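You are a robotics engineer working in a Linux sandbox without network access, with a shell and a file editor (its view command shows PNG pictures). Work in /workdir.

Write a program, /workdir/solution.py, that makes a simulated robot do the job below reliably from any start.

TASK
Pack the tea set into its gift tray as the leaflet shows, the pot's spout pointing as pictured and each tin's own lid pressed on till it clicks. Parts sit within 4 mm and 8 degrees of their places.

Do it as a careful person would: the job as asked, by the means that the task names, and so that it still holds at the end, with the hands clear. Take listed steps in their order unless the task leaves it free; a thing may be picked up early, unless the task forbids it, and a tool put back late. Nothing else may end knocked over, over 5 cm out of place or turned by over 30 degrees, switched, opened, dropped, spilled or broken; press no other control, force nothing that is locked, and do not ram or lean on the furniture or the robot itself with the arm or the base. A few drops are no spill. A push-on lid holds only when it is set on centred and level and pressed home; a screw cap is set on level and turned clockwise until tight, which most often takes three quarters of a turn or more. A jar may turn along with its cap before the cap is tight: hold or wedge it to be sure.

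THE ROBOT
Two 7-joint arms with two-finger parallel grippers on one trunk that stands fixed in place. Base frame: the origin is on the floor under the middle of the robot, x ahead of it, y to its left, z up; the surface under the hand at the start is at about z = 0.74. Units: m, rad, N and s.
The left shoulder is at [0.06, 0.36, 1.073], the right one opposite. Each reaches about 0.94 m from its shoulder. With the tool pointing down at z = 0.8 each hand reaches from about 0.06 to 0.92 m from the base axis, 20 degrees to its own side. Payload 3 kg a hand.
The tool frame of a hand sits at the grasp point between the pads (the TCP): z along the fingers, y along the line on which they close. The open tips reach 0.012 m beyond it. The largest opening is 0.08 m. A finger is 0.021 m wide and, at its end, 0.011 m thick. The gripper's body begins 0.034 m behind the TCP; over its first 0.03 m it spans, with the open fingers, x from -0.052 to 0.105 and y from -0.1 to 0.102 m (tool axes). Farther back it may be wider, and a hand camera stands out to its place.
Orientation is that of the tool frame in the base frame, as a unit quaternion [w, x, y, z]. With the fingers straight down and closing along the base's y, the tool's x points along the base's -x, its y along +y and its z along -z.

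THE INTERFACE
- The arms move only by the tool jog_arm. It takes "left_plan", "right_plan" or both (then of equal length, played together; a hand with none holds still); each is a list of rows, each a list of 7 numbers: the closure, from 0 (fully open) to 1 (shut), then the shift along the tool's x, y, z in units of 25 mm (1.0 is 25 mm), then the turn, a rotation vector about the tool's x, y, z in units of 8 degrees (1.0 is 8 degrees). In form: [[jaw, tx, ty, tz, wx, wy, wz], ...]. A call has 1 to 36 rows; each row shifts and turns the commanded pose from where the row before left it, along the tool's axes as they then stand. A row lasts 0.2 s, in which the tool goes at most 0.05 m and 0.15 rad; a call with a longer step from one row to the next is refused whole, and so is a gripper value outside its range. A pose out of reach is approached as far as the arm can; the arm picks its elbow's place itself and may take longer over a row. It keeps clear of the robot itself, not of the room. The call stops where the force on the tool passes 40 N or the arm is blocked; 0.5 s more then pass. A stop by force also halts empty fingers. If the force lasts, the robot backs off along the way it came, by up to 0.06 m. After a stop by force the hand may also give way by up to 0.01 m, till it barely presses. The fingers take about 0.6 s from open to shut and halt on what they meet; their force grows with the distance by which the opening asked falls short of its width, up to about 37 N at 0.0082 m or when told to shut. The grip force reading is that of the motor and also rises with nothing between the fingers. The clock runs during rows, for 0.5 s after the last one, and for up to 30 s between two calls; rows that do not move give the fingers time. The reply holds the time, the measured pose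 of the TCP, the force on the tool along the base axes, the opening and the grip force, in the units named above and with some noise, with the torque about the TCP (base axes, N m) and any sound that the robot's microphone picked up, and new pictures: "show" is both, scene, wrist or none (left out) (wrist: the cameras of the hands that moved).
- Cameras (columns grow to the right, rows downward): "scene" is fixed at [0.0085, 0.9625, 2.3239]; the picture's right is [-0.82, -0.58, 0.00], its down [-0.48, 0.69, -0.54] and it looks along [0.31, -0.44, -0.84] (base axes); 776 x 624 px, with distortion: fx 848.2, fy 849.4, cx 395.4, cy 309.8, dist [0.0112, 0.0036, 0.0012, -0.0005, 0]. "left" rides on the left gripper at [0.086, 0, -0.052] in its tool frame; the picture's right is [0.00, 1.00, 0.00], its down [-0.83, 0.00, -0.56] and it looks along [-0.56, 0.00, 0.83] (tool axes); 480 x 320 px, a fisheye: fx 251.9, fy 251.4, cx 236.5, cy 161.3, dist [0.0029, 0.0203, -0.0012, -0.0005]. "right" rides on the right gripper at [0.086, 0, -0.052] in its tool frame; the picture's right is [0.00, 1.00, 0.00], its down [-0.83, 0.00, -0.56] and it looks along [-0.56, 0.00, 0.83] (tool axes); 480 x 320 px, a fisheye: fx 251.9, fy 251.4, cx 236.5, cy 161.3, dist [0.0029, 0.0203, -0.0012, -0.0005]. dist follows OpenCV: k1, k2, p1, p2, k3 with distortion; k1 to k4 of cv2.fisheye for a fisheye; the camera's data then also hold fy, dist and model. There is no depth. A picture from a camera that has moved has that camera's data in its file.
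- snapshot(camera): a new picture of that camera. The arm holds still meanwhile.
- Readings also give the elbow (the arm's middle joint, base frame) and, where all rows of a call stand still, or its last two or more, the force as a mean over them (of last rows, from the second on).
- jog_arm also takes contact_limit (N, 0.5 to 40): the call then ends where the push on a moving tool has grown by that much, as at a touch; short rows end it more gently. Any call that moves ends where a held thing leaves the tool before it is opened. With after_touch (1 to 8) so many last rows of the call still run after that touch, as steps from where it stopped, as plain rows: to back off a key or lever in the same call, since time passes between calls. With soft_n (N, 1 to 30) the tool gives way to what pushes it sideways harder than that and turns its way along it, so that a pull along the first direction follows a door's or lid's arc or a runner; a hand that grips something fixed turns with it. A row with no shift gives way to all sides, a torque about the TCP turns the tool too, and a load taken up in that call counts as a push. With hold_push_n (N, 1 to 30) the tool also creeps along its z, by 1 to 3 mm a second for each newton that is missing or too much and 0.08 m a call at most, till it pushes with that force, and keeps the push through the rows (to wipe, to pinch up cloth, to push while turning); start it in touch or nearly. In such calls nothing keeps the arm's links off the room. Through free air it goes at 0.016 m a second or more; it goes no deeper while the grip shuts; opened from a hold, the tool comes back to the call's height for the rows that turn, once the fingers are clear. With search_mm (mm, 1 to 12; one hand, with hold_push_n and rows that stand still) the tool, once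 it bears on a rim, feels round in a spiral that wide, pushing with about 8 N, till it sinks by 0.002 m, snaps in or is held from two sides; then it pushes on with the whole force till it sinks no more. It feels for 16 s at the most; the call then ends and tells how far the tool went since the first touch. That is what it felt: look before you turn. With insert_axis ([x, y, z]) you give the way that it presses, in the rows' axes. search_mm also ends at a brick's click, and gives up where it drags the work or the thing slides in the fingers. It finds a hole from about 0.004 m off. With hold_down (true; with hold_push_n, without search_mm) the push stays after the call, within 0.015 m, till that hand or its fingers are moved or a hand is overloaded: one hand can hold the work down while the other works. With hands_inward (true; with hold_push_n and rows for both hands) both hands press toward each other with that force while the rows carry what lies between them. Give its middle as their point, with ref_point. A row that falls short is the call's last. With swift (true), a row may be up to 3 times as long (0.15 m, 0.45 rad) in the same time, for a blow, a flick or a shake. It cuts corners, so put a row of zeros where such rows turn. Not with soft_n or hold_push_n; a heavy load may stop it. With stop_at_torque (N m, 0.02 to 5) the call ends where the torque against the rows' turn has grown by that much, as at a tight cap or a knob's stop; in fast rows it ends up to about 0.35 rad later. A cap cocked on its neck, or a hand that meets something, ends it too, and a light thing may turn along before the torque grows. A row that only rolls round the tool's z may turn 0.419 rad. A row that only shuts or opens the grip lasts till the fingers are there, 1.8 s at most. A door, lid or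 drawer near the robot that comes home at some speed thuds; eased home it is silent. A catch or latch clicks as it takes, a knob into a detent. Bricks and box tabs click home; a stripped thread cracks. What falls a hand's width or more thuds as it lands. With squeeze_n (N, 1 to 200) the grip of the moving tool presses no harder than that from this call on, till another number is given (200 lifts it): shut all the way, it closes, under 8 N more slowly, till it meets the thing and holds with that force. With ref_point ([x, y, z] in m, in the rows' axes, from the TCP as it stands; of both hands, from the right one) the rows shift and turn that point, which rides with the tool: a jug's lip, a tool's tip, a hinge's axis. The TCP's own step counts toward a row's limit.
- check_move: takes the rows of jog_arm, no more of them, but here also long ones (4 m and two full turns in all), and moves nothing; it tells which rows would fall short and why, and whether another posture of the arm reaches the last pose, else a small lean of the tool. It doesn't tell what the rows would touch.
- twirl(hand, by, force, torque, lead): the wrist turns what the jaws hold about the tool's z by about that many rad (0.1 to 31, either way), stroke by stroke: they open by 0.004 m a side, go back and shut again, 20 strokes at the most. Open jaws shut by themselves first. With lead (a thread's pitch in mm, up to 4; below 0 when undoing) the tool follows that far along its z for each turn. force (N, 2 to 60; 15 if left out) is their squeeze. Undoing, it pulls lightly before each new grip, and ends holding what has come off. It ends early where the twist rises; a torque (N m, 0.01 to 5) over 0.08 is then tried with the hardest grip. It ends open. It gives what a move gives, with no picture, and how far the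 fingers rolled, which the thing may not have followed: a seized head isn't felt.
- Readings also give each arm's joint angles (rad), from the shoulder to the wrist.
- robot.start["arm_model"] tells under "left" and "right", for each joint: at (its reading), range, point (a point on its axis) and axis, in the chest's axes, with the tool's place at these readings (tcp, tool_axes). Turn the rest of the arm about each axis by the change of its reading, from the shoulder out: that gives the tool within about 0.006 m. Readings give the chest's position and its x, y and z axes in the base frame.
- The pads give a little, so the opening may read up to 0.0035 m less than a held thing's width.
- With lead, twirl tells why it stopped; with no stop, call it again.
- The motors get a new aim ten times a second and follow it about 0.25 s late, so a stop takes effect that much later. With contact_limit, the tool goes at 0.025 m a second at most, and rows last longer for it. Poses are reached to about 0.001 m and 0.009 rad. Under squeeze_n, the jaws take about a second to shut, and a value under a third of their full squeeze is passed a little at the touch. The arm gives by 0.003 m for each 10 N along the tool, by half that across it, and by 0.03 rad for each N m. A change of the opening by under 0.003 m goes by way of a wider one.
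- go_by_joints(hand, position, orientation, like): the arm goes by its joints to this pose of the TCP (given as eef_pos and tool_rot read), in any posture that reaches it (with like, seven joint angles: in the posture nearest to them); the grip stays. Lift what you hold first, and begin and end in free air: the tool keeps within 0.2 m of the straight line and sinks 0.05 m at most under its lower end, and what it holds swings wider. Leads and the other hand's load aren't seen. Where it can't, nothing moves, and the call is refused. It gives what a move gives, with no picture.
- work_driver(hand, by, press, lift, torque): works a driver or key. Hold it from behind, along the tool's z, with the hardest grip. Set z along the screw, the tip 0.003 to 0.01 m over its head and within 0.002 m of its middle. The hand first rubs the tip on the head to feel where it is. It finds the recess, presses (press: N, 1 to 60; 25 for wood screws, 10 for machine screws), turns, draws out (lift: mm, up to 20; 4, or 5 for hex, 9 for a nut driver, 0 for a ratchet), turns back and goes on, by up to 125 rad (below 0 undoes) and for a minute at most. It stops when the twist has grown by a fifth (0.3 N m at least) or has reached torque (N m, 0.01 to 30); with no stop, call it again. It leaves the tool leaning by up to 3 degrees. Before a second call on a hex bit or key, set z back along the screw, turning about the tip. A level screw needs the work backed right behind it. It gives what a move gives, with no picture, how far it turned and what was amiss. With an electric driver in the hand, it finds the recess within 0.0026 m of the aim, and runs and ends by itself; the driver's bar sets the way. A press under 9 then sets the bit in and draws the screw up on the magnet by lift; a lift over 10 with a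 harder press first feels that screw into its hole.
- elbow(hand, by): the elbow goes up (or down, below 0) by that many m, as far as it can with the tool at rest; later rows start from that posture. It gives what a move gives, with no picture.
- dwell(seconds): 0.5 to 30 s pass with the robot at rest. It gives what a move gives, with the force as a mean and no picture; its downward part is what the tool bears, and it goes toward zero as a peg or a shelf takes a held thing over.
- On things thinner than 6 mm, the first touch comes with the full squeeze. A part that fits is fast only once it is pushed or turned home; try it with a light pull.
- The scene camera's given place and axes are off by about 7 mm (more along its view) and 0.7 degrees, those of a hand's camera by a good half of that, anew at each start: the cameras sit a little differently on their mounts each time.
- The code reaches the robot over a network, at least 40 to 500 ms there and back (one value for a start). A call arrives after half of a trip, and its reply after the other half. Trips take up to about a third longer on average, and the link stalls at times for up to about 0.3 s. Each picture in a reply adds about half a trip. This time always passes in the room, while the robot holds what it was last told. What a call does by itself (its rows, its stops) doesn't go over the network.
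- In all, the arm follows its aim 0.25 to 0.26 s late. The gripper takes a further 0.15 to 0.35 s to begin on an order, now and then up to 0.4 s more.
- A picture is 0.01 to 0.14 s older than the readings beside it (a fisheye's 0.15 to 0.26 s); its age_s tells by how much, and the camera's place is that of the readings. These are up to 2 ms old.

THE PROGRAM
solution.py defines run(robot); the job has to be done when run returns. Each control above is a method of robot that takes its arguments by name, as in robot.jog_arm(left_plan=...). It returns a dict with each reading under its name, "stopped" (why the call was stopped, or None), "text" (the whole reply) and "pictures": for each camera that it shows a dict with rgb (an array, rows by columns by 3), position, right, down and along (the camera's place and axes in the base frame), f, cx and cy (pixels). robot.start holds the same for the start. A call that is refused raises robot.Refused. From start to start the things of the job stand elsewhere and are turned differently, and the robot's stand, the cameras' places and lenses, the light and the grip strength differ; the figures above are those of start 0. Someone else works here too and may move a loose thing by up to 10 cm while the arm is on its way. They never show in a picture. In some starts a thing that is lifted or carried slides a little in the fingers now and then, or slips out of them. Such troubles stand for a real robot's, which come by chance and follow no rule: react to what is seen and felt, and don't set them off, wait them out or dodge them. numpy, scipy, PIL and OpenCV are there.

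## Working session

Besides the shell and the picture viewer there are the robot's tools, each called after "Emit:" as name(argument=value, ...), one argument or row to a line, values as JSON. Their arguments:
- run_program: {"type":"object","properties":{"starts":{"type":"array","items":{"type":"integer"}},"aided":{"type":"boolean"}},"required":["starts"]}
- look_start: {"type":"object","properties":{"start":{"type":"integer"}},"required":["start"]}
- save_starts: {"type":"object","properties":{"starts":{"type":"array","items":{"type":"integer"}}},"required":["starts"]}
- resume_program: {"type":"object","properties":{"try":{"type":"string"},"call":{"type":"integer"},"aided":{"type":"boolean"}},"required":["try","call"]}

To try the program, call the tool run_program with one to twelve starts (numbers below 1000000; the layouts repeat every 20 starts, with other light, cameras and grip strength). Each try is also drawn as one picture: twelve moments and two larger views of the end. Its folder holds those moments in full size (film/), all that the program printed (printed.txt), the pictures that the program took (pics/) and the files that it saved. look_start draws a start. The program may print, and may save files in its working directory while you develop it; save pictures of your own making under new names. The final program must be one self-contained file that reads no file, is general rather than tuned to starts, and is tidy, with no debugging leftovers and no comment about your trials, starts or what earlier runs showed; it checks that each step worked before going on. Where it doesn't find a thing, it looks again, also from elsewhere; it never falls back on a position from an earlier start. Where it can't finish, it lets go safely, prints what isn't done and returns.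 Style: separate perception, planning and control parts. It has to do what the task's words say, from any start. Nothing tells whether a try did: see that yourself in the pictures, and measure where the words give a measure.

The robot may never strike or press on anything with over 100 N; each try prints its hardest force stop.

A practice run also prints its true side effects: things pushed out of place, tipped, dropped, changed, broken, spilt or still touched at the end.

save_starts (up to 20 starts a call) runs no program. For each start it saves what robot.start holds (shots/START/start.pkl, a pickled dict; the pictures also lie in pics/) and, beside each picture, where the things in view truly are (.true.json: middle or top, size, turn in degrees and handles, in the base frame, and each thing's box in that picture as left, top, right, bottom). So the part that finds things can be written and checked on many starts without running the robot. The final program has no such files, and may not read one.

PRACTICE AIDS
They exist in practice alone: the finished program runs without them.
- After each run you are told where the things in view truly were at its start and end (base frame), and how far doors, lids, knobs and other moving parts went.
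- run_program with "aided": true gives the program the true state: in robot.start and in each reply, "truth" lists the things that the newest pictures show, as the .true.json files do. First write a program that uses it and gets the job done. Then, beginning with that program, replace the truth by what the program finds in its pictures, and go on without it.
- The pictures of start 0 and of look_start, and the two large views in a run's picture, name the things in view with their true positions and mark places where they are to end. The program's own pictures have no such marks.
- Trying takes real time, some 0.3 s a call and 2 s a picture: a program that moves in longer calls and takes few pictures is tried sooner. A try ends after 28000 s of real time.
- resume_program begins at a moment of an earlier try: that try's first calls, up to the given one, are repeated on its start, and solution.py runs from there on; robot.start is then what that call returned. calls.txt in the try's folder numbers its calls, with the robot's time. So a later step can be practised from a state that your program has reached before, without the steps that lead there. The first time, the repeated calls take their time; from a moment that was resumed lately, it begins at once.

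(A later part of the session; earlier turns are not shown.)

```bash
cd /workdir; cat src/85_job.py
```

```text
# ======================================================================================
# Control: the job
# ======================================================================================

class Packer:
    """Packs the parts one by one, checking each step and starting it afresh where it failed."""

    SQUEEZE, LID_SQUEEZE, LID_PUSHES = 15, 30, (10, 20)  # N
    SEEKING = np.concatenate([np.zeros((2, 3)),  # the offsets at which a part is tried in its place, one after another
                              1.3 * MM * radial([180, 60, 300, 0, 120, 240]),
                              2.4 * MM * radial([150, 30, 270, 330, 90, 210])])
    MOST_TRIES, MOST_KNOCKS, ROUNDS = 16, 4, 4

    def __init__(self, robot):
        self.rig = Rig(robot)
        self.scout = Scout(self.rig)
        self.scene = self.planner = None
        self.tries = Counter()
        self.carried = None  # the move whose part is in the hand
        self.gripped = None  # that part's pose in the tool frame as the fingers closed
        self.doubted = set()  # parts that were hard to make out from right above
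        self.upset = None  # a place around which things may have been knocked

    def run(self):
        """Packs all that it can, checks the tray, and goes round again for whatever is amiss."""
        self.scene = self.scout.survey()
        self.planner = Planner(self.scene, {hand: arm.body for hand, arm in self.rig.arms.items()})
        for _ in range(self.ROUNDS):
            self.tries.clear()
            while part := self.next_part():
                self.tries[part] += 1
                if not self.attempt(self.advance, part):
                    self.clear_up()
                if sum(arm.knocks for arm in self.rig.arms.values()) > self.MOST_KNOCKS:
                    raise Setback("the arms keep running into something")
            if self.attempt(self.scout.check_tray) and all(part.packed for part in self.scene.parts):
                return

    def next_part(self):
        return next((part for part in self.scene.parts if not part.packed and self.tries[part] < self.MOST_TRIES
                     and (part.base is None or part.base.packed)), None)

    def attempt(self, action, *arguments):
        """Runs an action and backs off if it meets with a setback; tells whether it went well."""
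        try:
            action(*arguments)
        except Setback as setback:
            print(f"Setback: {setback}")
            self.back_off(setback)
            return False
        return True

    def empty_hand(self):
        for release in (self.set_aside, self.set_aside, self.set_aside, self.lower_and_release):
            if self.carried:
                self.attempt(release)

    def clear_up(self):
        """Empties the hand, and looks at what may have been knocked."""
        self.empty_hand()
        if self.upset is not None:
            place, self.upset = self.upset, None
            self.attempt(self.scout.look_around, place)

    def plan(self, choose, part):
        self.planner.hand, self.planner.carried = self.rig.arm.hand, self.carried
        return choose(part)

    def advance(self, part):
        """Looks closely at what is to be moved next for the sake of a part, and moves it."""
        if part.pose is None:
            self.tries[part] += 4
            self.scout.search_table()
        if part.pose is None:
            raise Setback(f"the {part.name} is nowhere to be seen")
        move, looked_at = self.plan(self.planner.next_move, part), {}
        while (subject := move.part if move else part) not in looked_at:
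            looked_at[subject] = self.scout.inspect(subject, move and move.hand)
            if subject is part and not part.clicks and self.scene.seated(part, part.pose):
                part.packed = True
                return
            move = self.plan(self.planner.next_move, part)
        if move is None:
            self.tries[part] += 2
            raise Setback(f"no hand can take the {part.name}")
        tools = [pose @ inverse(move.held) for pose in (move.part.pose, move.target)]
        try:
            self.take(move, looked_at[subject])
            self.deliver(move)
        except Setback as setback:
            self.planner.failed[move.hand] += [] if isinstance(setback, Slipped) else tools
            raise

    def take(self, move, views):
        """Hovers over the part, has a last look at it, goes down round it and grips it."""
        rig, part = self.rig, move.part
        arm, opening = rig.use(move.hand), move.width + 2 * move.gaps[0]
        arm.open_to(opening)
        grasp = part.pose @ inverse(move.held)
        top = part.cloud[:, 2].max() + 0.02 - grasp[2, 3]
        lift = UP * max(top, 0.028, rig.terrain().rise([grasp], opening, margin=6, clearance=6 * MM)[0])
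        onward = [grasp, *poses_of(rig.route(move.target @ inverse(move.held), move, start=grasp))]
        rig.approach(shifted(grasp, lift), onward=onward)
        self.confirm(part, arm.look(), views)
        grasp = part.pose @ inverse(move.held)
        arm.adjust(shifted(grasp, lift), tolerance=1.5 * MM)
        if arm.feel(grasp, arm.SLOW):
            if arm.pose[2, 3] - grasp[2, 3] > 3 * MM:
                raise Bumped(f"the fingers met something on their way down to the {part.name}")
            arm.rise(MM)
        tool = arm.pose
        arm.grip(self.LID_SQUEEZE if part.clicks else self.SQUEEZE)
        if not 0.7 * move.width - MM < arm.width < move.width + 3 * MM:
            arm.open_to(opening, wait=True)
            raise Bumped(f"the fingers did not close on the {part.name} as they should")
        move.held = shifted(move.held, (inverse(tool) @ grasp)[:3, 3] * (1, 0, 1))
        self.carried, self.gripped, arm.heard = move, move.held, ""
        self.scene.unpack(part)

    def confirm(self, part, view, earlier_views):
        """Makes sure that a part is still there, and measures it once more."""
        before, part.pose = part.pose, self.scene.remeasure(part, [view, *earlier_views]).pose
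        if self.scene.shows(view, part) < (0.12 if part in self.doubted else 0.25):
            self.doubted.add(part)
            raise Setback(f"the {part.name} may no longer be where it was")
        self.doubted.discard(part)
        if part.shape.period and angle_between(before[:3, 0], part.pose[:3, 0]) > 15:
            raise Setback(f"the {part.name} is turned otherwise than it seemed")

    def hover(self, move, clearance):
        """The tool's pose over the target at which the hand and the part are that far above everything."""
        tool = move.target @ inverse(move.held)
        load = apply(move.held, move.part.shape.cloud[:300])
        return shifted(tool, UP * self.rig.terrain([move.part]).rise([tool], move.width, load, 6, clearance)[0])

    def holding(self):
        return self.rig.arm.width > 0.4 * self.carried.width

    def check_hold(self):
        if not self.holding():
            raise Slipped(f"the {self.carried.part.name} has left the fingers")

    def sight(self, move):
        """Measures, in one picture, how the part sits in the fingers and where its place is."""
        scene, part = self.scene, move.part
        view = self.rig.arm.look()
        self.check_hold()
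        part.pose = view.tool @ self.gripped
        fit = scene.fit_held(part, view)
        if fit.score > 0.2:
            part.pose, move.held = fit.pose, inverse(view.tool) @ fit.pose
        elif move.final:
            raise Setback(f"the {part.name} cannot be made out in the fingers")
        if move.final:
            spin = inverse(scene.goal(part)) @ move.target
            if not scene.track_tray([view]):
                raise TrayMoved("the tray is not where it was")
            if part.base:
                fit = scene.refit_standing(part.base, [view], 2)
                if fit.score > 0.2:
                    part.base.pose = fit.pose
            move.target = scene.goal(part) @ spin

    def line_up(self, move):
        """Brings the part straight over its target, by sight."""
        arm = self.rig.arm
        for _ in range(3):
            self.sight(move)
            hover = self.hover(move, 12 * MM)
            miss = inverse(hover) @ arm.pose
            if np.linalg.norm((hover - arm.pose)[:2, 3]) < 4 * MM and tilt_of(miss) < 5:
                return
            arm.adjust(hover)

    def deliver(self, move):
        """Carries the part to its target, feels for its place there, and lets go."""
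        arm, part = self.rig.arm, move.part
        self.rig.approach(self.hover(move, 12 * MM), move)
        for offset in self.SEEKING if move.final else self.SEEKING[:1]:
            self.line_up(move)
            if self.lower(move, offset) and (not move.snaps or self.press_home()):
                return self.let_go(move)
            arm.follow(([self.hover(move, 12 * MM)], arm.CAREFUL))
        raise Setback(f"the {part.name} does not go down into its place")

    def lower(self, move, offset):
        """Lowers the part till it bears on something; tells whether that is at about the height of its target."""
        arm = self.rig.arm
        tool = move.target @ inverse(move.held)
        above, below = (4 * MM, 8 * MM) if move.final else (12 * MM, 20 * MM)
        arm.adjust(shifted(self.hover(move, 4 * MM), offset))
        touched = arm.feel(shifted(tool, offset - below * UP))
        self.check_hold()
        return arm.heard_click() or touched and arm.pose[2, 3] - tool[2, 3] < above

    def press_home(self):
        """Pushes the lid in the hand down onto its tin; tells whether it clicked."""
        arm = self.rig.arm
        for force in self.LID_PUSHES:
            arm.push(force)
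            if arm.heard_click():
                return True
        return False

    def let_go(self, move):
        """Opens the fingers a little, draws them straight up and sees whether the part sits as it should."""
        scene, arm, part = self.scene, self.rig.arm, move.part
        part.pose = arm.pose @ move.held
        arm.open_to(move.width + 2 * move.gaps[1], wait=True)
        self.carried = None
        if move.snaps:
            scene.join(part)
            part = part.base
        arm.rise(0.045, arm.GUARDED)
        if move.final:
            view = arm.look()
            scene.track_tray([view])
            fit = scene.remeasure(part, [view])
            part.packed = fit.score > 0.3 and scene.seated(part, fit.pose)
            part.pose = fit.pose if part.packed else part.pose

    def back_off(self, setback):
        """Takes the hand up from where a step failed, and notes what has to be looked at again."""
        arm = self.rig.arm
        if isinstance(setback, (Slipped, Bumped)):
            self.upset = arm.pose[:3, 3]
        with suppress(Setback):
            if self.carried and self.carried.snaps and arm.heard_click():
                self.let_go(self.carried)
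            elif arm.pose[2, 3] < self.scene.board_top + 0.12:
                arm.rise(0.04)
        with suppress(Setback):
            arm.settle(3)
        if self.carried and not self.holding():
            self.carried.part.pose, self.carried, self.upset = None, None, arm.pose[:3, 3]
        if isinstance(setback, TrayMoved):
            with suppress(Setback):
                self.scout.follow_tray()

    def set_aside(self):
        """Stands the part in the hand on a free spot of the board."""
        part = self.carried.part
        part.pose = self.rig.arm.pose @ self.carried.held
        move = self.plan(self.planner.onto_board, part)
        if move is None:
            return self.lower_and_release()
        self.carried = move
        try:
            self.deliver(move)
        except Setback:
            self.planner.failed[move.hand].append(move.target @ inverse(move.held))
            raise

    def lower_and_release(self):
        """The last resort: sets what the hand holds down right under it."""
        arm, move = self.rig.arm, self.carried
        arm.feel(shifted(arm.pose, UP * (self.scene.table_top - arm.pose[2, 3])), arm.SLOW)
        move.final, self.upset = False, arm.pose[:3, 3]
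        self.let_go(move)

    def finish(self):
        """Empties the hands, takes them away and prints what is not done."""
        self.empty_hand()
        for hand in list(self.rig.out):
            with suppress(Setback):
                self.rig.park(hand)
        undone = [part.name for part in (self.scene.parts if self.scene else leaflet_parts()) if not part.packed]
        print("Not packed: " + ", ".join(undone) if undone else "The tea set is packed.")


def run(robot):
    packer = Packer(robot)
    try:
        packer.run()
    except Setback as setback:
        print(f"Stopping: {setback}")
    finally:
        packer.finish()
```

```bash
cd /workdir; cat src/70_arm.py; cat src/52_room.py
```

```text
# ======================================================================================
# Control: the arms
# ======================================================================================

class Setback(Exception):
    """A step that did not go as planned; the job goes on from a fresh look."""


class Slipped(Setback):
    pass


class Bumped(Setback):
    pass


class OutOfReach(Setback):
    pass


class TrayMoved(Setback):
    pass


class Arm:
    """Moves one hand along poses and keeps its latest readings."""

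    SHIFT_UNIT, TURN_UNIT, MOST_ROWS = 0.025, np.radians(8), 36
    FAST, LADEN, CAREFUL, GUARDED, SLOW, CREEP = 0.045, 0.03, 0.012, 0.005, 0.003, 0.0012  # metres per row

    def __init__(self, robot, hand):
        self.robot, self.hand = robot, hand
        self.readings = dict(robot.start)
        self.heard = ""
        self.knocks = 0  # moves that the robot broke off because the arm ran into something
        self.jaw = 0.0
        self.bias = np.eye(4)  # from the tool's pose as read to its pose as the latest picture has it
        self.body = Kinematics(robot.start, hand)
        self.camera = Camera(inverse(self.pose) @ given_pose(robot.start["pictures"][hand]))

    def reading(self, name):
        return self.readings[f"{self.hand}_{name}"]

    def _call(self, control, **arguments):
        try:
            reply = control(**arguments)
        except self.robot.Refused as refusal:
            raise OutOfReach(str(refusal)) from refusal
        self.readings.update(reply)
        self.heard += str(reply.get("heard", ""))
        return reply

    @property
    def pose_as_read(self):
        w, x, y, z = self.reading("tool_rot")
        return pose_of(Rotation.from_quat([x, y, z, w]).as_matrix(), self.reading("eef_pos"))

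    @property
    def pose(self):
        return self.pose_as_read @ self.bias

    @property
    def width(self):
        return self.reading("grip_width")

    def heard_click(self):
        return "snap" in self.heard or "click" in self.heard

    def _rows(self, path, stride, start=None, swivel=0.13):
        rows, here = [], self.pose if start is None else start
        for goal in path:
            rotation, shift = here[:3, :3], goal[:3, 3] - here[:3, 3]
            spin = Rotation.from_matrix(rotation.T @ goal[:3, :3]).as_rotvec()
            count = int(np.ceil(max(np.linalg.norm(shift) / stride, np.linalg.norm(spin) / swivel) - 1e-6))
            for _ in range(count):
                rows.append([self.jaw, *rotation.T @ shift / count / self.SHIFT_UNIT, *spin / count / self.TURN_UNIT])
                rotation = rotation @ Rotation.from_rotvec(spin / count).as_matrix()
            here = goal
        return [[float(value) for value in row] for row in rows]

    def _still(self, count):
        return [[float(self.jaw), 0.0, 0.0, 0.0, 0.0, 0.0, 0.0]] * count

    def _play(self, rows, **options):
        """Runs the rows. Returns whether they ended at a touch, and raises a Setback on any other stop."""
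        for first in range(0, len(rows), self.MOST_ROWS):
            plan = {f"{self.hand}_plan": rows[first:first + self.MOST_ROWS]}
            reason = self._call(self.robot.jog_arm, **plan, **options)["stopped"]
            if reason is None:
                continue
            if "as much as was asked" in reason:
                return True
            if "left the tool" in reason:
                raise Slipped("the part has left the fingers")
            self.knocks += 1
            raise Bumped(reason.split(";")[0])
        return False

    def can_follow(self, path):
        rows = self._rows(path, stride=1.0, swivel=1.0) + self._still(1)
        try:
            text = self.robot.check_move(**{f"{self.hand}_plan": rows})["text"]
        except self.robot.Refused:
            return False
        return "fall short" not in text

    def follow(self, *legs, settle=2):
        """Moves along legs, each a list of poses with its stride, pausing between them so as to cut no corner."""
        rows, here = [], self.pose
        for path, stride in legs:
            leg, here = self._rows(path, stride, here), path[-1]
            rows += self._still(1 if rows and leg else 0) + leg
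        self._play(rows + self._still(settle))
        miss = inverse(here) @ self.pose
        if np.linalg.norm(miss[:3, 3]) > 0.012 or Rotation.from_matrix(miss[:3, :3]).magnitude() > 0.08:
            raise OutOfReach(f"the {self.hand} hand fell short of its aim")

    def settle(self, rows=1):
        self._play(self._still(rows))

    def adjust(self, goal, tolerance=0.8 * MM):
        """Brings the hand to a pose close by, taking up the play of its joints."""
        for _ in range(3):
            miss = inverse(goal) @ self.pose
            if np.linalg.norm(miss[:3, 3]) < tolerance and Rotation.from_matrix(miss[:3, :3]).magnitude() < 0.015:
                return
            self.follow(([goal], self.CAREFUL), settle=1)

    def feel(self, goal, stride=CREEP, force=3.0):
        """Moves slowly towards a pose; tells whether it touched something on the way."""
        return self._play(self._rows([goal], stride), contact_limit=force)

    def open_to(self, width, wait=False):
        self.jaw = float(np.clip(1 - width / OPENING, 0, 1))
        if wait:
            self._play(self._still(3))

    def grip(self, force):
        self.jaw = 1.0
        self._play(self._still(3), squeeze_n=force)

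    def push(self, force):
        """Presses along the fingers with that force."""
        self._play(self._still(10), hold_push_n=force)

    def rise(self, by, stride=CAREFUL):
        self.follow(([shifted(self.pose, by * UP)], stride))

    def elbow_sway(self):
        """How far the elbow stands beside the upright plane through the shoulder and the wrist."""
        wrist = apply(self.pose, np.array([0, 0, -0.21])) - self.body.shoulder
        return abs(unit(np.cross(UP, wrist)) @ (self.reading("elbow") - self.body.shoulder))

    def raise_elbow(self):
        self._call(self.robot.elbow, hand=self.hand, by=0.3)

    def twisted(self):
        """Whether the upper arm has turned over, as it may when it passes through the upright."""
        return abs(self.reading("joint angles")[2]) > 1.3

    def untwist(self):
        """Goes by the joints to the resting pose, in the plain posture."""
        rest = self.body.rest
        x, y, z, w = Rotation.from_matrix(rest[:3, :3]).as_quat().tolist()
        self._call(self.robot.go_by_joints, hand=self.hand, position=rest[:3, 3].tolist(), orientation=[w, x, y, z],
                   like=self.body.plain_posture(rest[None])[0].tolist())

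    def look(self):
        reply = self._call(self.robot.snapshot, camera=self.hand)
        view = View(reply["pictures"][self.hand], self.camera, self.width)
        self.bias = inverse(self.pose_as_read) @ view.tool
        return view


def poses_of(legs):
    return [pose for path, _ in legs for pose in path]


class Rig:
    """Both arms: one works over the table while the other waits at the side."""

    def __init__(self, robot):
        self.arms = {hand: Arm(robot, hand) for hand in HANDS}
        self.out = set(HANDS)
        self.arm = self.arms["left"]
        self.scene = None

    def use(self, hand):
        for other in self.out - {hand}:
            self.park(other)
        self.arm, self.out = self.arms[hand], {hand}
        return self.arm

    def park(self, hand, move=None):
        """Takes a hand to its resting pose at the side, and the arm to its plain posture."""
        arm = self.arm = self.arms[hand]
        try:
            arm.follow(*self.route(arm.body.rest, move), settle=0)
        except OutOfReach:
            if arm.pose[2, 3] < arm.body.rest[2, 3] - 0.08:
                raise
            arm.untwist()
        if arm.twisted():
            arm.untwist()

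    def terrain(self, but=()):
        return Terrain(self.scene, self.scene.known(but))

    def route(self, goal, move=None, start=None):
        """The legs of a free way to a pose, for the empty hand or for one that carries out a move."""
        arm = self.arm
        start = arm.pose if start is None else start
        if self.scene is None:
            return [(arm.body.glide(start, goal), arm.FAST)]
        load = apply(move.held, move.part.shape.cloud[:300]) if move else None
        up, across, down = self.terrain([move.part] if move else []).route(arm.body, start, goal, arm.width, load)
        return [(up, arm.CAREFUL), (across, arm.LADEN if move else arm.FAST), (down, arm.CAREFUL)]

    def way_to(self, goal, move=None, onward=()):
        """A route that the arm is known to be able to follow, and to follow on from through some further poses."""
        arm = self.arm
        if arm.elbow_sway() > 0.1:
            arm.raise_elbow()
        for last_try in (not arm.twisted(), True):
            legs = self.route(goal, move)
            if arm.can_follow([*poses_of(legs), *onward]):
                return legs
            if last_try:
                raise OutOfReach(f"the {arm.hand} hand has no way to {goal[:3, 3].round(2)}")
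            self.park(arm.hand, move)

    def approach(self, goal, move=None, onward=()):
        """Travels to a pose close above things, feeling its way on the last stretch down."""
        self.arm.follow(*self.way_to(goal, move, onward)[:-1], settle=0)
        if self.arm.pose[2, 3] > goal[2, 3] + 3 * MM and self.arm.feel(goal, self.arm.GUARDED, force=5):
            raise Bumped("the hand met something on its way down")
        self.arm.settle()

    def look_at(self, point, distance, heading, pitch):
        """A view of a point, with the hand as much higher or as much more aslant as it needs; None if out of reach."""
        arm, mount = self.arm, self.arm.camera.mount
        rotation = attitude(heading, pitch)
        pose = pose_of(rotation, point - rotation @ (mount[:3, 3] + distance * mount[:3, 2]))
        sideways = radial(arm.body.bearing(point) + 90)
        poses = np.array([nudged(pose, np.r_[0, 0, 0, np.radians(lean) * sideways], point)
                          for lean in (0, 10, -10, 20, -20, 30, -30, 40)])
        if self.scene:
            poses[:, 2, 3] += np.maximum(self.terrain().rise(poses, OPENING), 0)
        if arm.jaw < 1:
            arm.open_to(OPENING)
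        for pose in poses[arm.body.solve(poses) > 0.08][:2]:
            with suppress(OutOfReach):
                arm.follow(*self.way_to(pose))
                return arm.look()
        return None


# ======================================================================================
# Planning: room for the hand
# ======================================================================================

def skin(boxes, spacing):
    """Points all over the surfaces of boxes."""
    points = []
    for low, high in boxes:
        axes = [np.linspace(a, b, 1 + int(np.ceil((b - a) / spacing))) for a, b in zip(low, high)]
        grid = np.stack(np.meshgrid(*axes), -1).reshape(-1, 3)
        points.append(grid[(np.isclose(grid, low) | np.isclose(grid, high)).any(1)])
    return np.concatenate(points).astype(np.float32)


PALM_SKIN = np.r_[skin(PALM_BOXES[[0, 3, 4]], 12 * MM), skin(PALM_BOXES[1:3], 18 * MM)]
FINGER_SKIN = skin(finger_boxes(0), 5.5 * MM)
FINGER_SIDES = np.repeat([1, -1], len(FINGER_SKIN) // 2)[:, None] * np.float32([0, 0.5, 0])


def hand_points(tools, openings):
    """Points on the fingers and on the rest of the hand, for each of a number of tool poses."""
    tools = np.asarray(tools, np.float32)
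    fingers = FINGER_SKIN + np.float32(openings).reshape(-1, 1, 1) * FINGER_SIDES
    return [points @ tools[:, :3, :3].transpose(0, 2, 1) + tools[:, None, :3, 3] for points in (fingers, PALM_SKIN)]


class Terrain:
    """The heights of the ground and of all that stands on it, widened by each of a few margins."""

    MARGINS = (2, 4, 6, 10, 20)  # mm

    def __init__(self, scene, solids):
        self.plan = scene.plan
        heights = (scene.ground(self.plan.xy) + scene.clutter()).astype(np.float32)
        for solid in solids:
            points = apply(solid.pose, solid.shape.points)
            np.maximum.at(heights, self.plan.index(points), points[:, 2])
        self.heights = {}
        for margin in self.MARGINS:
            size = 1 + 2 * round(margin * MM / self.plan.cell)
            self.heights[margin] = cv2.dilate(heights, cv2.getStructuringElement(cv2.MORPH_ELLIPSE, (size, size)))

    def headroom(self, points, margin):
        """The least height of each set of points over whatever lies within the margin of them."""
        return (points[..., 2] - self.heights[margin][self.plan.index(points)]).min(-1)

    def room(self, tools, openings):
        """For each tool pose, the widest margin (mm) that the fingers keep to their sides; 0 if the hand touches."""
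        room = np.zeros(len(tools))
        for first in range(0, len(tools), 500):
            batch = slice(first, first + 500)
            fingers, palm = hand_points(tools[batch], openings[batch])
            for margin, palm_margin in ((2, 4), (4, 6), (6, 6), (10, 6)):
                clear = (self.headroom(fingers, margin) > MM) & (self.headroom(palm, palm_margin) > 3 * MM)
                room[batch][clear] = margin
        return room

    def rise(self, tools, opening, load=None, margin=20, clearance=12 * MM):
        """How far each tool pose must rise for the hand, and the points that it holds, to pass over everything."""
        points = hand_points(tools, opening)
        if load is not None:
            points.append(np.array([apply(tool, load) for tool in tools]))
        return clearance - np.min([self.headroom(group, margin) for group in points], axis=0)

    def route(self, body, start, goal, opening, load=None):
        """The legs of a way from start to goal: straight up, across above everything, and straight down."""
        way = np.array([start, *body.glide(start, goal, fine=True)])
        cruise = (way[:, 2, 3] + self.rise(way, opening, load)).max()
        first, last = (shifted(pose, UP * max(cruise - pose[2, 3], 0)) for pose in (start, goal))
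        return [first], body.glide(first, last), [goal]
```

```bash
cd /workdir; cat src/80_scout.py; cat src/00_head.py; cat src/25_set.py; cat t7.py
```

```text
# ======================================================================================
# Control: looking around
# ======================================================================================

class Scout:
    """Takes the hand cameras to where they can tell what the scene still lacks."""

    def __init__(self, rig):
        self.rig, self.scene = rig, None

    def survey(self):
        """Finds the tray, calibrates both cameras on it, and finds everything around it."""
        rig = self.rig
        rig.use("left")
        tray, views = self.find_tray([(0.5, y, TRAY_TOP) for y in (0.25, 0.0, 0.5, -0.25)], range(0, 360, 3))
        centre = tray[:3, 3] + (0.08, -0.04, 0)
        for hand in HANDS:
            rig.use(hand)
            views += self.calibrate(tray)
            views += self.scan(centre, (0.23, 0.55), 0.27, [hand])
        scene = self.scene
        scene.find_board(views)
        scene.find_leaflet(views)
        self.find(views, centre, (0.36, 0.66))
        scene.map_clutter(views)
        self.search_table()
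        return scene

    def find_tray(self, lookouts, headings):
        """Looks down at one place after another till the tray shows; returns its pose and the views."""
        views = []
        for point in lookouts:
            views += filter(None, [self.rig.look_at(np.array(point), 0.41, 0, 15)])
            tray = spot_tray(views, headings) if len(views) > 1 else None
            if tray is not None:
                tray, share = fit_tray(views, tray, (10, 6, 4, 3))
                if share > 0.3:
                    return tray, views
        raise Setback("the tray is nowhere to be seen")

    def calibrate(self, tray):
        """Measures how the camera of the hand in use sits on its mount, from views of the tray from all round."""
        arm = self.rig.arm
        side = arm.body.side
        point = tray[:3, 3] + (0, 0.08 * side, 0)
        views, share = [], 0
        for looks in (((0.18, 0, -5), (0.22, 60, 10), (0.24, -60, 25), (0.2, -125, 5)),
                      ((0.25, -90, 10), (0.2, -30, 0), (0.25, 30, 20))):
            views += filter(None, [self.rig.look_at(point, far, heading * side, pitch) for far, heading, pitch in looks])
            if len(views) > 2:
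                tray, share = fit_tray(views, tray, (14, 10, 7, 5, 3, 2, 2, 1.5), calibrate=True)
            if share > 0.7:
                arm.camera.grey = board_grey(views, tray)
                self.scene = self.rig.scene = self.scene or Scene(tray)
                return views
        raise Setback(f"the {arm.hand} camera could not be calibrated")

    def nearer_hand(self, point):
        return "left" if point[1] > self.scene.tray[1, 3] - 0.04 else "right"

    def scan(self, centre, half_size, height, hands=HANDS):
        """Views that cover a region from that height."""
        counts = np.maximum(np.round(2 * np.array(half_size) / (height * np.array([0.9, 0.7]))), (1, 2)).astype(int)
        xs, ys = (centre[i] + half_size[i] * ((2 * np.arange(n) + 1) / n - 1) for i, n in enumerate(counts))
        points = [np.array([x, y, self.scene.board_top]) for i, x in enumerate(xs) for y in ys[::(-1) ** i]]
        views = []
        for hand in sorted(hands, key=lambda hand: hand not in self.rig.out):
            for point in (point for point in points if self.nearer_hand(point) == hand):
                self.rig.use(hand)
                views += filter(None, [self.rig.look_at(point, height / 0.95, 0, 15)])
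        if not views:
            raise OutOfReach(f"no camera gets a view of the place at {centre[:2].round(2)}")
        return views

    def close_views(self, point, hand=None):
        """Two close views of a point from different sides."""
        hand = hand or self.nearer_hand(point)
        views = []
        for hand in (hand, *(other for other in HANDS if other != hand)):
            arm = self.rig.use(hand)
            bearing = arm.body.bearing(point)
            first = 1 if arm.body.roll(arm.pose) > bearing else -1
            for side in (first, -first):
                tries = (self.rig.look_at(point, 0.16, bearing + side * heading, 0) for heading in (45, 90, 20))
                views += itertools.islice(filter(None, tries), 1)
            if len(views) > 1:
                break
        return views

    def find(self, views, centre, half_size):
        """Finds the missing parts in a region: plain cases in the given views, the others from close by."""
        scene = self.scene
        leads = [(scene.fit_upright(shape, place, views), place) for shape, place in scene.leads(views, centre, half_size, 4)]
        scene.assign([fit for fit, _ in leads], scene.SURE)
        doubtful, visited = [], []
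        for lead, place in sorted(leads, key=lambda lead: -lead[0].score):
            lacking = sum(part.shape is lead.shape for part in scene.missing())
            rivals = sum(fit.shape is lead.shape and fit.score > max(0.5, 2 * lead.score) for fit in doubtful)
            fresh = all(np.linalg.norm(place - earlier) > 0.03 for earlier in visited)
            if lacking > rivals and fresh and not scene.around(place, radius=0.02):
                visited.append(place)
                close = self.close_views(np.r_[place, scene.ground(place) + 0.015])
                fits = [scene.examine(shape, spot, close) for shape, spot in scene.leads(close, place, 0.04, 1)] if close else []
                scene.assign(fits, scene.SURE)
                doubtful += fits
        scene.assign(doubtful, scene.LIKELY)

    def search_table(self):
        """Looks for what is missing: for a lid on its own pot or tin, and then closely all over the table."""
        scene = self.scene
        for lid in [part for part in scene.missing() if part.base and part.base.packed]:
            place = scene.goal(lid)[:3, 3]
            if views := self.close_views(place):
                scene.assign([scene.examine(lid.shape, place, views)], scene.CLEAR)
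        centre, half_size = scene.tray[:3, 3] + (0.08, -0.04, 0), (0.3, 0.65)
        if scene.missing():
            self.find(self.scan(centre, half_size, 0.21), centre, half_size)

    def look_around(self, place):
        """Checks on everything round about a place, and looks for what has gone: there, and then everywhere."""
        scene = self.scene
        views = self.scan(place, (0.12, 0.12), 0.22)
        if within(scene.tray, TRAY_HALF + 0.03, place) and not scene.track_tray(views):
            self.follow_tray()
        for part in scene.around(place):
            scene.review(part, views, thorough=False)
        self.find(views, place, 0.18)
        scene.map_clutter(views)
        self.search_table()

    def inspect(self, part, hand=None):
        """Measures a part from close by and checks on its neighbours; returns the views."""
        scene, place, known = self.scene, part.middle, len(self.scene.known())
        views = self.close_views(place, hand)
        if not views:
            raise OutOfReach(f"no camera gets near the {part.name}")
        if scene.on_tray(part):
            scene.track_tray(views)
        for other in [part, *scene.around(place, but=[part], radius=0.11)]:
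            if not other.packed or other is part:
                scene.review(other, views, thorough=other is part)
        if len(scene.known()) < known:
            self.look_around(place)
            raise Setback("things have been moved")
        scene.map_clutter(views)
        return views

    def follow_tray(self):
        """Finds the tray again after it was moved."""
        old = self.scene.tray
        lookouts = [old[:3, 3] + (0, y, 0) for y in (0.1, -0.1, 0.3, -0.3)]
        tray, views = self.find_tray(lookouts, heading_of(old[:3, 0]) + np.arange(-90, 90, 3))
        self.scene.move_tray(shifted(tray, (old - tray)[2, 3] * UP))
        self.scene.track_tray(views)

    def check_tray(self):
        """Goes over the tray from close by, to see that all that was packed still sits in its place."""
        scene = self.scene
        for x in (0.12, 0, -0.12):
            views = self.close_views(apply(scene.tray, np.array([x, 0, 0.01])))
            if views and not scene.track_tray(views):
                self.follow_tray()
            for part in scene.known():
                if part.packed and abs(apply(inverse(scene.tray), part.middle)[0] - x) < 0.06:
                    scene.review(part, views, thorough=False)
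"""Packs the tea set into its gift tray in the order and the arrangement of the leaflet.

Perception  fits solid models of the tray and the parts to the pictures of the hand cameras.
Planning    picks a hand and a grasp that clear the surroundings at both ends of a move.
Control     carries the moves out and checks each of them by sight and by touch.

Lengths are in metres unless a name or a comment says mm. Poses are 4x4 matrices in the base frame.
"""
import itertools
from collections import Counter
from contextlib import suppress
from dataclasses import dataclass, field
from functools import cached_property

import cv2
import numpy as np
from scipy import ndimage
from scipy.linalg import block_diag
from scipy.spatial import ConvexHull
from scipy.spatial.transform import Rotation

MM = 1e-3
UP = np.array([0.0, 0.0, 1.0])
HANDS = ("left", "right")


# ======================================================================================
# Geometry
# ======================================================================================

def unit(v):
    return v / (np.linalg.norm(v, axis=-1, keepdims=True) + 1e-12)


def turn(axis, degrees):
    """Rotation matrix about 'x', 'y', 'z' or a unit vector."""
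    if isinstance(axis, str):
        axis = np.eye(3)["xyz".index(axis)]
    return Rotation.from_rotvec(np.radians(degrees) * np.asarray(axis)).as_matrix()


def pose_of(rotation=np.eye(3), position=(0, 0, 0)):
    pose = np.eye(4)
    pose[:3, :3], pose[:3, 3] = rotation, position
    return pose


def inverse(pose):
    return pose_of(pose[:3, :3].T, -pose[:3, :3].T @ pose[:3, 3])


def apply(pose, points):
    return points @ pose[:3, :3].T + pose[:3, 3]


def shifted(pose, by):
    return pose_of(pose[:3, :3], pose[:3, 3] + by)


def nudged(pose, step, pivot):
    """The pose shifted by step[:3] and turned by the rotation vector step[3:] about the pivot."""
    rotation = Rotation.from_rotvec(step[3:]).as_matrix()
    return pose_of(rotation @ pose[:3, :3], pivot + step[:3] + rotation @ (pose[:3, 3] - pivot))


def angle_between(a, b):
    return np.degrees(np.arccos(np.clip(unit(a) @ unit(b), -1, 1)))


def tilt_of(pose):
    return angle_between(pose[:3, 2], UP)


def heading_of(vector):
    return np.degrees(np.arctan2(vector[..., 1], vector[..., 0]))


def wrapped(degrees, period=360.0):
    return (degrees + period / 2) % period - period / 2


def swing(a, b):
    """The smallest rotation that takes direction a to direction b."""
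    axis = np.cross(a, b)
    if np.linalg.norm(axis) < 1e-9:
        axis = np.cross(a, [0.6, 0.8, 0.0])
    return turn(unit(axis), angle_between(a, b))



def radial(degrees):
    angles = np.radians(degrees)
    return np.stack([np.cos(angles), np.sin(angles), 0 * angles], -1)


TIN_RADIUS, NECK_RADIUS = 18.6, 17.0  # mm
LABEL_SPAN = 41  # degrees to either side of the tin's y axis


def tin_shape(colour, closed=False):
    """A coloured can with a bare neck and two opposite labels, which have the colour of the neck."""
    neck = [(colour, [(NECK_RADIUS, 35.6)]), ("steel", [(NECK_RADIUS, 43.6), (16.4, 44.6), (0, 44.6)])]
    lid = [(colour, [(TIN_RADIUS, 36), (18.7, 49.2), (17.7, 50.1), (0, 50.2)])]
    body = lathe((colour, [(0, 0), (17.9, 0), (TIN_RADIUS, 0.7), (TIN_RADIUS, 35.4)]), *(lid if closed else neck))
    x, y, z = np.moveaxis(body.points, -1, 0)
    body.materials[(abs(y) > abs(x) * 1.1) & (z > 13) & (z < 32)] = "steel"
    ring = radial(np.arange(0, 360, 5))
    sides = np.repeat(radial(np.array([90, 90, 270, 270]) + LABEL_SPAN * np.array([-1, 1, -1, 1])), 7, axis=0)
    away = np.cross(UP, sides) * np.repeat([-1, 1, -1, 1], 7)[:, None]
    seams = [Seam(TIN_RADIUS * sides + np.tile(np.linspace(15, 30, 7), 4)[:, None] * UP, sides, away, "steel")]
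    if not closed:
        seams.append(Seam(NECK_RADIUS * ring + 35.6 * UP, ring + UP, np.tile(UP, (len(ring), 1)), colour))
    return Shape([body], grips=[(28, 5), (31, 0), (28, 8), (14, 7)], period=180, seams=seams, is_tin=True)


def tin_lid_shape(colour):
    body = lathe((colour, [(0, 12.5), (17.3, 12.5), (17.3, 0), (18.5, 0), (18.7, 13), (17.7, 13.9), (0, 14)]))
    return Shape([body], grips=[(8, 7), (9, 9), (5, 8), (3, 9)])


def cup_shape(colour):
    outside = [(0, 0), (11.3, 0), (12.4, 3), (15.8, 7), (19.1, 13.2), (20.4, 17.5), (22, 26.5), (23.5, 31.6)]
    inside = [(23.5, 33), (20.9, 33.6), (20.1, 31.9), (18.2, 22.4), (16.7, 13.2), (11.1, 6.1), (0, 4.6)]
    return Shape([lathe((colour, outside + inside))], grips=[(30, 1), (27, 5), (22, 6)])


def pot_shape():
    outside = [(0, 0), (16.6, 0), (21.2, 5.1), (25.3, 12.1), (27.6, 20.2), (26.9, 29.3), (23.4, 37.1), (17.1, 42.9)]
    body = lathe(("clay", [*outside, (15.6, 42.9)]), ("hollow", [(15.6, 40.5), (25.3, 24.3), (14.2, 3), (0, 3)]))
    spout = tube("clay", [(27.3, 20.4, 4.9), (37.2, 26.7, 4.5), (41.1, 34.4, 3.7), (47, 40.9, 2.9)], 180)
    handle = tube("clay", [(25.3, 34.9, 2.5), (35.4, 34.8, 2.5), (43.1, 32.4, 2.5), (45.1, 26.8, 2.5), (42, 22.2, 2.5),
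                           (35.4, 19.3, 2.5), (27.3, 17.7, 2.5)])
    return Shape([body, spout, handle], grips=[(24, 4)], period=360)


def pot_lid_shape():
    body = lathe(("clay", [(0, 0), (12.4, 0), (13.4, 1), (13.4, 7.1), (19.2, 7.1), (19.3, 8.8), (13, 11.3), (5.2, 13.8),
                           (5.3, 17.3), (5.8, 22.8), (3.7, 23.9), (0, 25.2)]))
    return Shape([body], grips=[(19, 9), (21, 9), (8, 8)])


def jug_shape():
    outside = [(0, 0), (16.3, 0), (18.9, 5.1), (21.8, 13.2), (23.2, 23.3), (21.7, 33.4), (20.2, 42.5), (21.4, 51.3)]
    inside = [(20.8, 52.3), (18.9, 52.3), (18.3, 51.3), (18, 44.5), (20.3, 22.3), (13.2, 4), (0, 3)]
    body = with_lip(lathe(("cream", outside + inside), sides=72), start=42.5, stretch=0.205, width=17)
    return Shape([body], grips=[(26, 5), (32, 4)], period=360)


def tortoise_shape():
    plinth = [(0, 0), (18.5, 0), (18.5, 13.8), (9.2, 13.8)]
    body = lathe(("brown", [*plinth, (9.2, 17.7), (13.9, 17.7), (13.7, 21), (11.1, 26), (7.3, 30), (0, 32)]))
    head = tube("brown", [(11.2, 19.3, 4.8), (18.2, 24.5, 2.8)], -90)
    legs = [tube("brown", [(10.2, 19.3, 3.1), (15.5, 14.7, 3.1)], heading) for heading in range(45, 360, 90)]
    ring = radial(np.arange(0, 360, 7.5))
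    brink = Seam(18.5 * ring + 13.8 * UP, ring, np.tile(UP, (len(ring), 1)), "brown")
    return Shape([body, head], grips=[(20.5, 8), (21, 9), (8, 8)], period=360, seams=[brink], trim=legs)


def scoop_shape():
    half = [(4.3, 0), (9.9, 3.7), (12.1, 8.4), (13, 13.2), (10.2, 13.2), (9.4, 8.4), (7.6, 4.7), (3, 2.6)]
    body = channel("bamboo", [(0, 0), *half, *[(-y, z) for y, z in reversed(half)], (0, 0)], 109)
    return Shape([body], grips=[(12, 7.4), (6, 8)], period=180)
from rl import *
import sys,time
def scene_of(s):
    V,cams,tray,q,T,d=load(s); sc=Scene(tray); sc.board,sc.board_half,cl,P=pickle.load(open(f'cache/scene{s}.pkl','rb'))
    for p,(a,b) in zip(sc.parts,P): p.pose,p.score=a,b
    W=[v for v in V if v.tag in('first','cal','survey')]
    # repair wrong survey poses from the truth
    used=[]
    for p in sc.parts:
        tt=[t for t in T if t['name']==tname(p) and not any(t is u for u in used)]
        if not tt: continue
        t=min(tt,key=lambda t:np.linalg.norm(p.middle-t['centre'])) if p.pose is not None else tt[0]; used.append(t)
        if t.get('tilt',0)<3: p.pose=placed(p.shape,turn('z',t['yaw']),np.array(t['centre']))
        elif p.pose is None or abs(tilt_of(p.pose)-t['tilt'])>8 or np.linalg.norm(p.middle-t['centre'])>.008:
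            c=np.array(t['centre']); f=sc.examine(p.shape,c,best_views(V,c,3),but=[p]); p.pose=f.pose; print('   re-examined',short(p),'%.2f t%.0f/%d'%(f.score,tilt_of(f.pose),t['tilt']))
    sc.find_leaflet(W); sc.map_clutter(W)
    return sc,d
if __name__=='__main__':
  for s in map(int,sys.argv[1:]):
    f=f'cache/plan{s}.pkl'
    if not os.path.exists(f):
        sc,d=scene_of(s); pickle.dump((sc.tray,sc.board,sc.board_half,sc.colourful,sc.leaflet,[p.pose for p in sc.parts],{k:v for k,v in d['start'].items() if k!='pictures'}),open(f,'wb'))
    tray,b,bh,c,l,P,start=pickle.load(open(f,'rb')); sc=Scene(tray); sc.board,sc.board_half,sc.colourful,sc.leaflet=b,bh,c,l
    for p,a in zip(sc.parts,P): p.pose=a
    pl=Planner(sc,{h:Kinematics(start,h) for h in HANDS}); out=[]; t0=time.time()
    for p in sc.parts:
        for k in range(5):
            m=pl.next_move(p)
            if m is None: out.append('!!'+short(p)+' NONE'); p.pose=sc.goal(p); p.packed=True; break
            a,b=m.part.pose@inverse(m.held),m.target@inverse(m.held); la,lb=[np.sign(x[2,0])*(180-tilt_of(x)) for x in(a,b)]
            o=short(m.part)+':'+m.hand[0]
            if abs(la)>3 or abs(lb)>3: o+='(%.0f>%.0f)'%(la,lb)
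            if min(m.gaps)<4.5*MM: o+='[g%.0f/%.0f]'%tuple(np.array(m.gaps)/MM)
            if not m.final: o='~'+o+'t%.0f>%.0f'%(tilt_of(m.part.pose),tilt_of(m.target))
            if len(o)>len(short(m.part))+2: out.append(o)
            pl.hand=m.hand; m.part.pose=m.target
            if m.final: p.packed=True; break
            if tilt_of(m.target)<30: m.part.pose=pose_of(swing(m.target[:3,2],UP)@m.target[:3,:3],np.r_[m.target[:2,3],sc.board_top])
        else: out.append('!!'+short(p)+' LOOP'); p.pose=sc.goal(p); p.packed=True
    print(s,'%.0fs'%(time.time()-t0),' '.join(out),flush=True)
```

```bash
cd /workdir; cat a93.py; cat rl.py; grep -n -i -B6 -A3 "blocked" runs/017_start504/dev.txt | cut -c1-260 | head -60
```

```text
from rl import *
r=Run('017_start504'); k=Kinematics(r.L['start'],'right')
for t,c,h,pose,j,el,w in r.L['joints']:
    if 1003<t<1060:
        R,p,ax,pts=k.forward(np.array([j])); print('%.0f'%t,pose[:3,3],'lean %.0f'%(180-tilt_of(pose)),'j',np.round(j,1),'elbow',np.round(el,2),'j5',pts[0,4],'j7',pts[0,6])
sv=r.L['survey']; sc=Scene(sv['tray']); xy=sc.plan.xy[sv['leaflet']]; print(xy.min(0),xy.max(0))
"""run-log helpers"""
import os; os.environ['OMP_NUM_THREADS']='1'; os.environ['OPENBLAS_NUM_THREADS']='1'
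import glob,pickle
exec(''.join(open(f).read() for f in sorted(glob.glob('/workdir/src/*.py'))))
np.set_printoptions(precision=2,suppress=True,linewidth=160)
TN={'pot':'small clay pot','lid of the pot':'small clay pot lid','jug':'cream sharing jug','scoop':'bamboo leaf scoop','tortoise':'clay tortoise',**{f'{c} tin':f'small {c} tin' for c in('red','green','black')},**{f'lid of the {c} tin':f'{c} tin lid' for c in('red','green','black')}}
def tname(p): return TN.get(p.name) or p.name.split('(')[1][:-1]+' tasting cup'
def short(p): return p.name.replace('lid of the ','L-').replace(' tin','T').replace(' ','')[:8]
def mm(v): return '('+','.join('%.1f'%x for x in np.ravel(v)/MM)+')'
PARTS=leaflet_parts()
class Run:
    def __init__(s,name):
        s.name=name; s.L=L=pickle.load(open(f'/workdir/runs/{name}/log.pkl','rb')); s.cams={h:Camera(*c) for h,c in L['cameras'].items()}; s.events=L['events']; s._v={}
    def view(s,i):
        if i not in s._v:
            if len(s._v)>25: s._v.clear()
            d=s.L['views'][i]; pic={**d['pic'],'rgb':cv2.imdecode(d['pic']['rgb'],1)}; v=View(pic,s.cams[d['hand']],d['width']); v.truth=d['truth']; v.id=i; v.hand=d['hand']; s._v[i]=v
        return s._v[i]
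    def scene(s,st):
        sc=Scene(np.array(s.L['survey']['tray'])); sv=s.L['survey']; sc.board,sc.board_half,sc.colourful,sc.leaflet=sv['board'],sv['board_half'],sv['colourful'],sv['leaflet']; sc.tray=st['tray']
        import copy
        ps={p.name:copy.copy(p) for p in PARTS}
        for p in ps.values():
            if p.base: p.base=ps[p.base.name]
        sc.parts=list(ps.values())
        for p in list(sc.parts):
            if p.name not in st['names']: sc.join(p)
        for n,pose,k in zip(st['names'],st['poses'],st['packed']): ps[n].pose,ps[n].packed=pose,k
        return sc
    def ev(s,kind,name=None):
        for e in s.events:
            if e['kind']==kind and (name is None or name in e['state']['names'][e['part']]): yield e
def truth(v,p,near=None):
    tt=[t for t in (v.truth or []) if t['name']==tname(p)]
    if not tt: return None
    near=p.middle if near is None else near
    return min(tt,key=lambda t:np.linalg.norm(near-t['centre']))
def crop(v,solids,point,label='',half=.05,size=300,dots=True):
    c=v.project(point); r=half*v.focal[0]/np.linalg.norm(v.eye-point); k=size/2/r
    M=np.array([[k,0,size/2-k*c[0]],[0,k,size/2-k*c[1]]])
    im=np.clip(cv2.warpAffine(v.rgb/v.camera.grey*130,M,(size,size),flags=cv2.INTER_CUBIC),0,255).astype(np.uint8)
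    for s in solids:
        if s.pose is None or not dots: continue
        p=s.shape.outline(apply(inverse(s.pose),v.eye))[0]
        for a in (v.project(apply(s.pose,p))@M[:,:2].T+M[:,2])[::2]: cv2.circle(im,tuple(int(round(x)) for x in a),0,(0,255,255),-1)
    cv2.putText(im,label,(2,12),0,.42,(255,255,0),1); return im
def sheet(ims,name,n=4):
    ims=list(ims)+[ims[0]*0]*(-len(ims)%n); cv2.imwrite('/workdir/v/'+name,np.vstack([np.hstack(ims[i:i+n]) for i in range(0,len(ims),n)])[...,::-1])
def recal(r):
    """use the recalibrated cameras of an old run; returns a function that maps a logged state to the new tray height"""
    f='/workdir/cache/recal_%s.pkl'%r.name
    if os.path.exists(f):
        c=pickle.load(open(f,'rb'))
        for h in HANDS: r.cams[h].error=c[h]
        r.dz=c['z','left']-r.L['survey']['tray'][2,3]
        old=r.scene
        def scene(st):
            sc=old(st); sc.tray=shifted(sc.tray,r.dz*UP); return sc
        r.scene=scene
    return r
119- 986    review blackT v77 0.70 moved (0.1,0.2,-0.0) tilt 90 err(-0.3,0.2,0.5) tilt 90/90 yaw 0
120- 990    move blackT right SPOT [ 0.62 -0.1 ] from [ 0.71 -0.17] pitch -30>60 head 50>176 w 37.2 gaps (7.0,7.0)
121- 998    refit blackT v79 0.65 moved (-0.2,-0.1,0.1) tilt 90 err(-0.5,0.1,0.5) tilt 90/90 yaw 0
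122-1002    feel touched False miss (-0.5,0.7,0.5) F [0.4, 0.8, -0.4]
123-1006    grip w 36.7 f 13.3
124-1012    elbow right 0.12>0.02 [-0.4  0.9  0.6  1.9 -0.6  0.1 -0.4] [ 0.   0.8  0.3  1.9  0.8  0.1 -1.5]
125:1025    reply {'contact_limit': 5} stopped in row 4 (right hand): the arm was blocked (forearm on something outside); the commanded pose is now the measured one heard None F [0.4, 0.0, 1.0] at (613.8,-100.9,816.8) w 36.7
126:1025    SETBACK Bumped stopped in row 4 (right hand): the arm was blocked (forearm on something outside)
127-1029 == set_aside
128-1031    elbow right 0.18>0.18 [ 1.5  1.  -0.9  2.3  0.5 -0.5 -2.4] [ 1.4  1.  -0.8  2.3  0.6 -0.6 -2.5]
129-1048    held blackT v80 0.77 moved (0.1,-0.1,0.5) tilt 0 err(0.7,-0.5,-0.0) tilt 0/0 yaw -5
```

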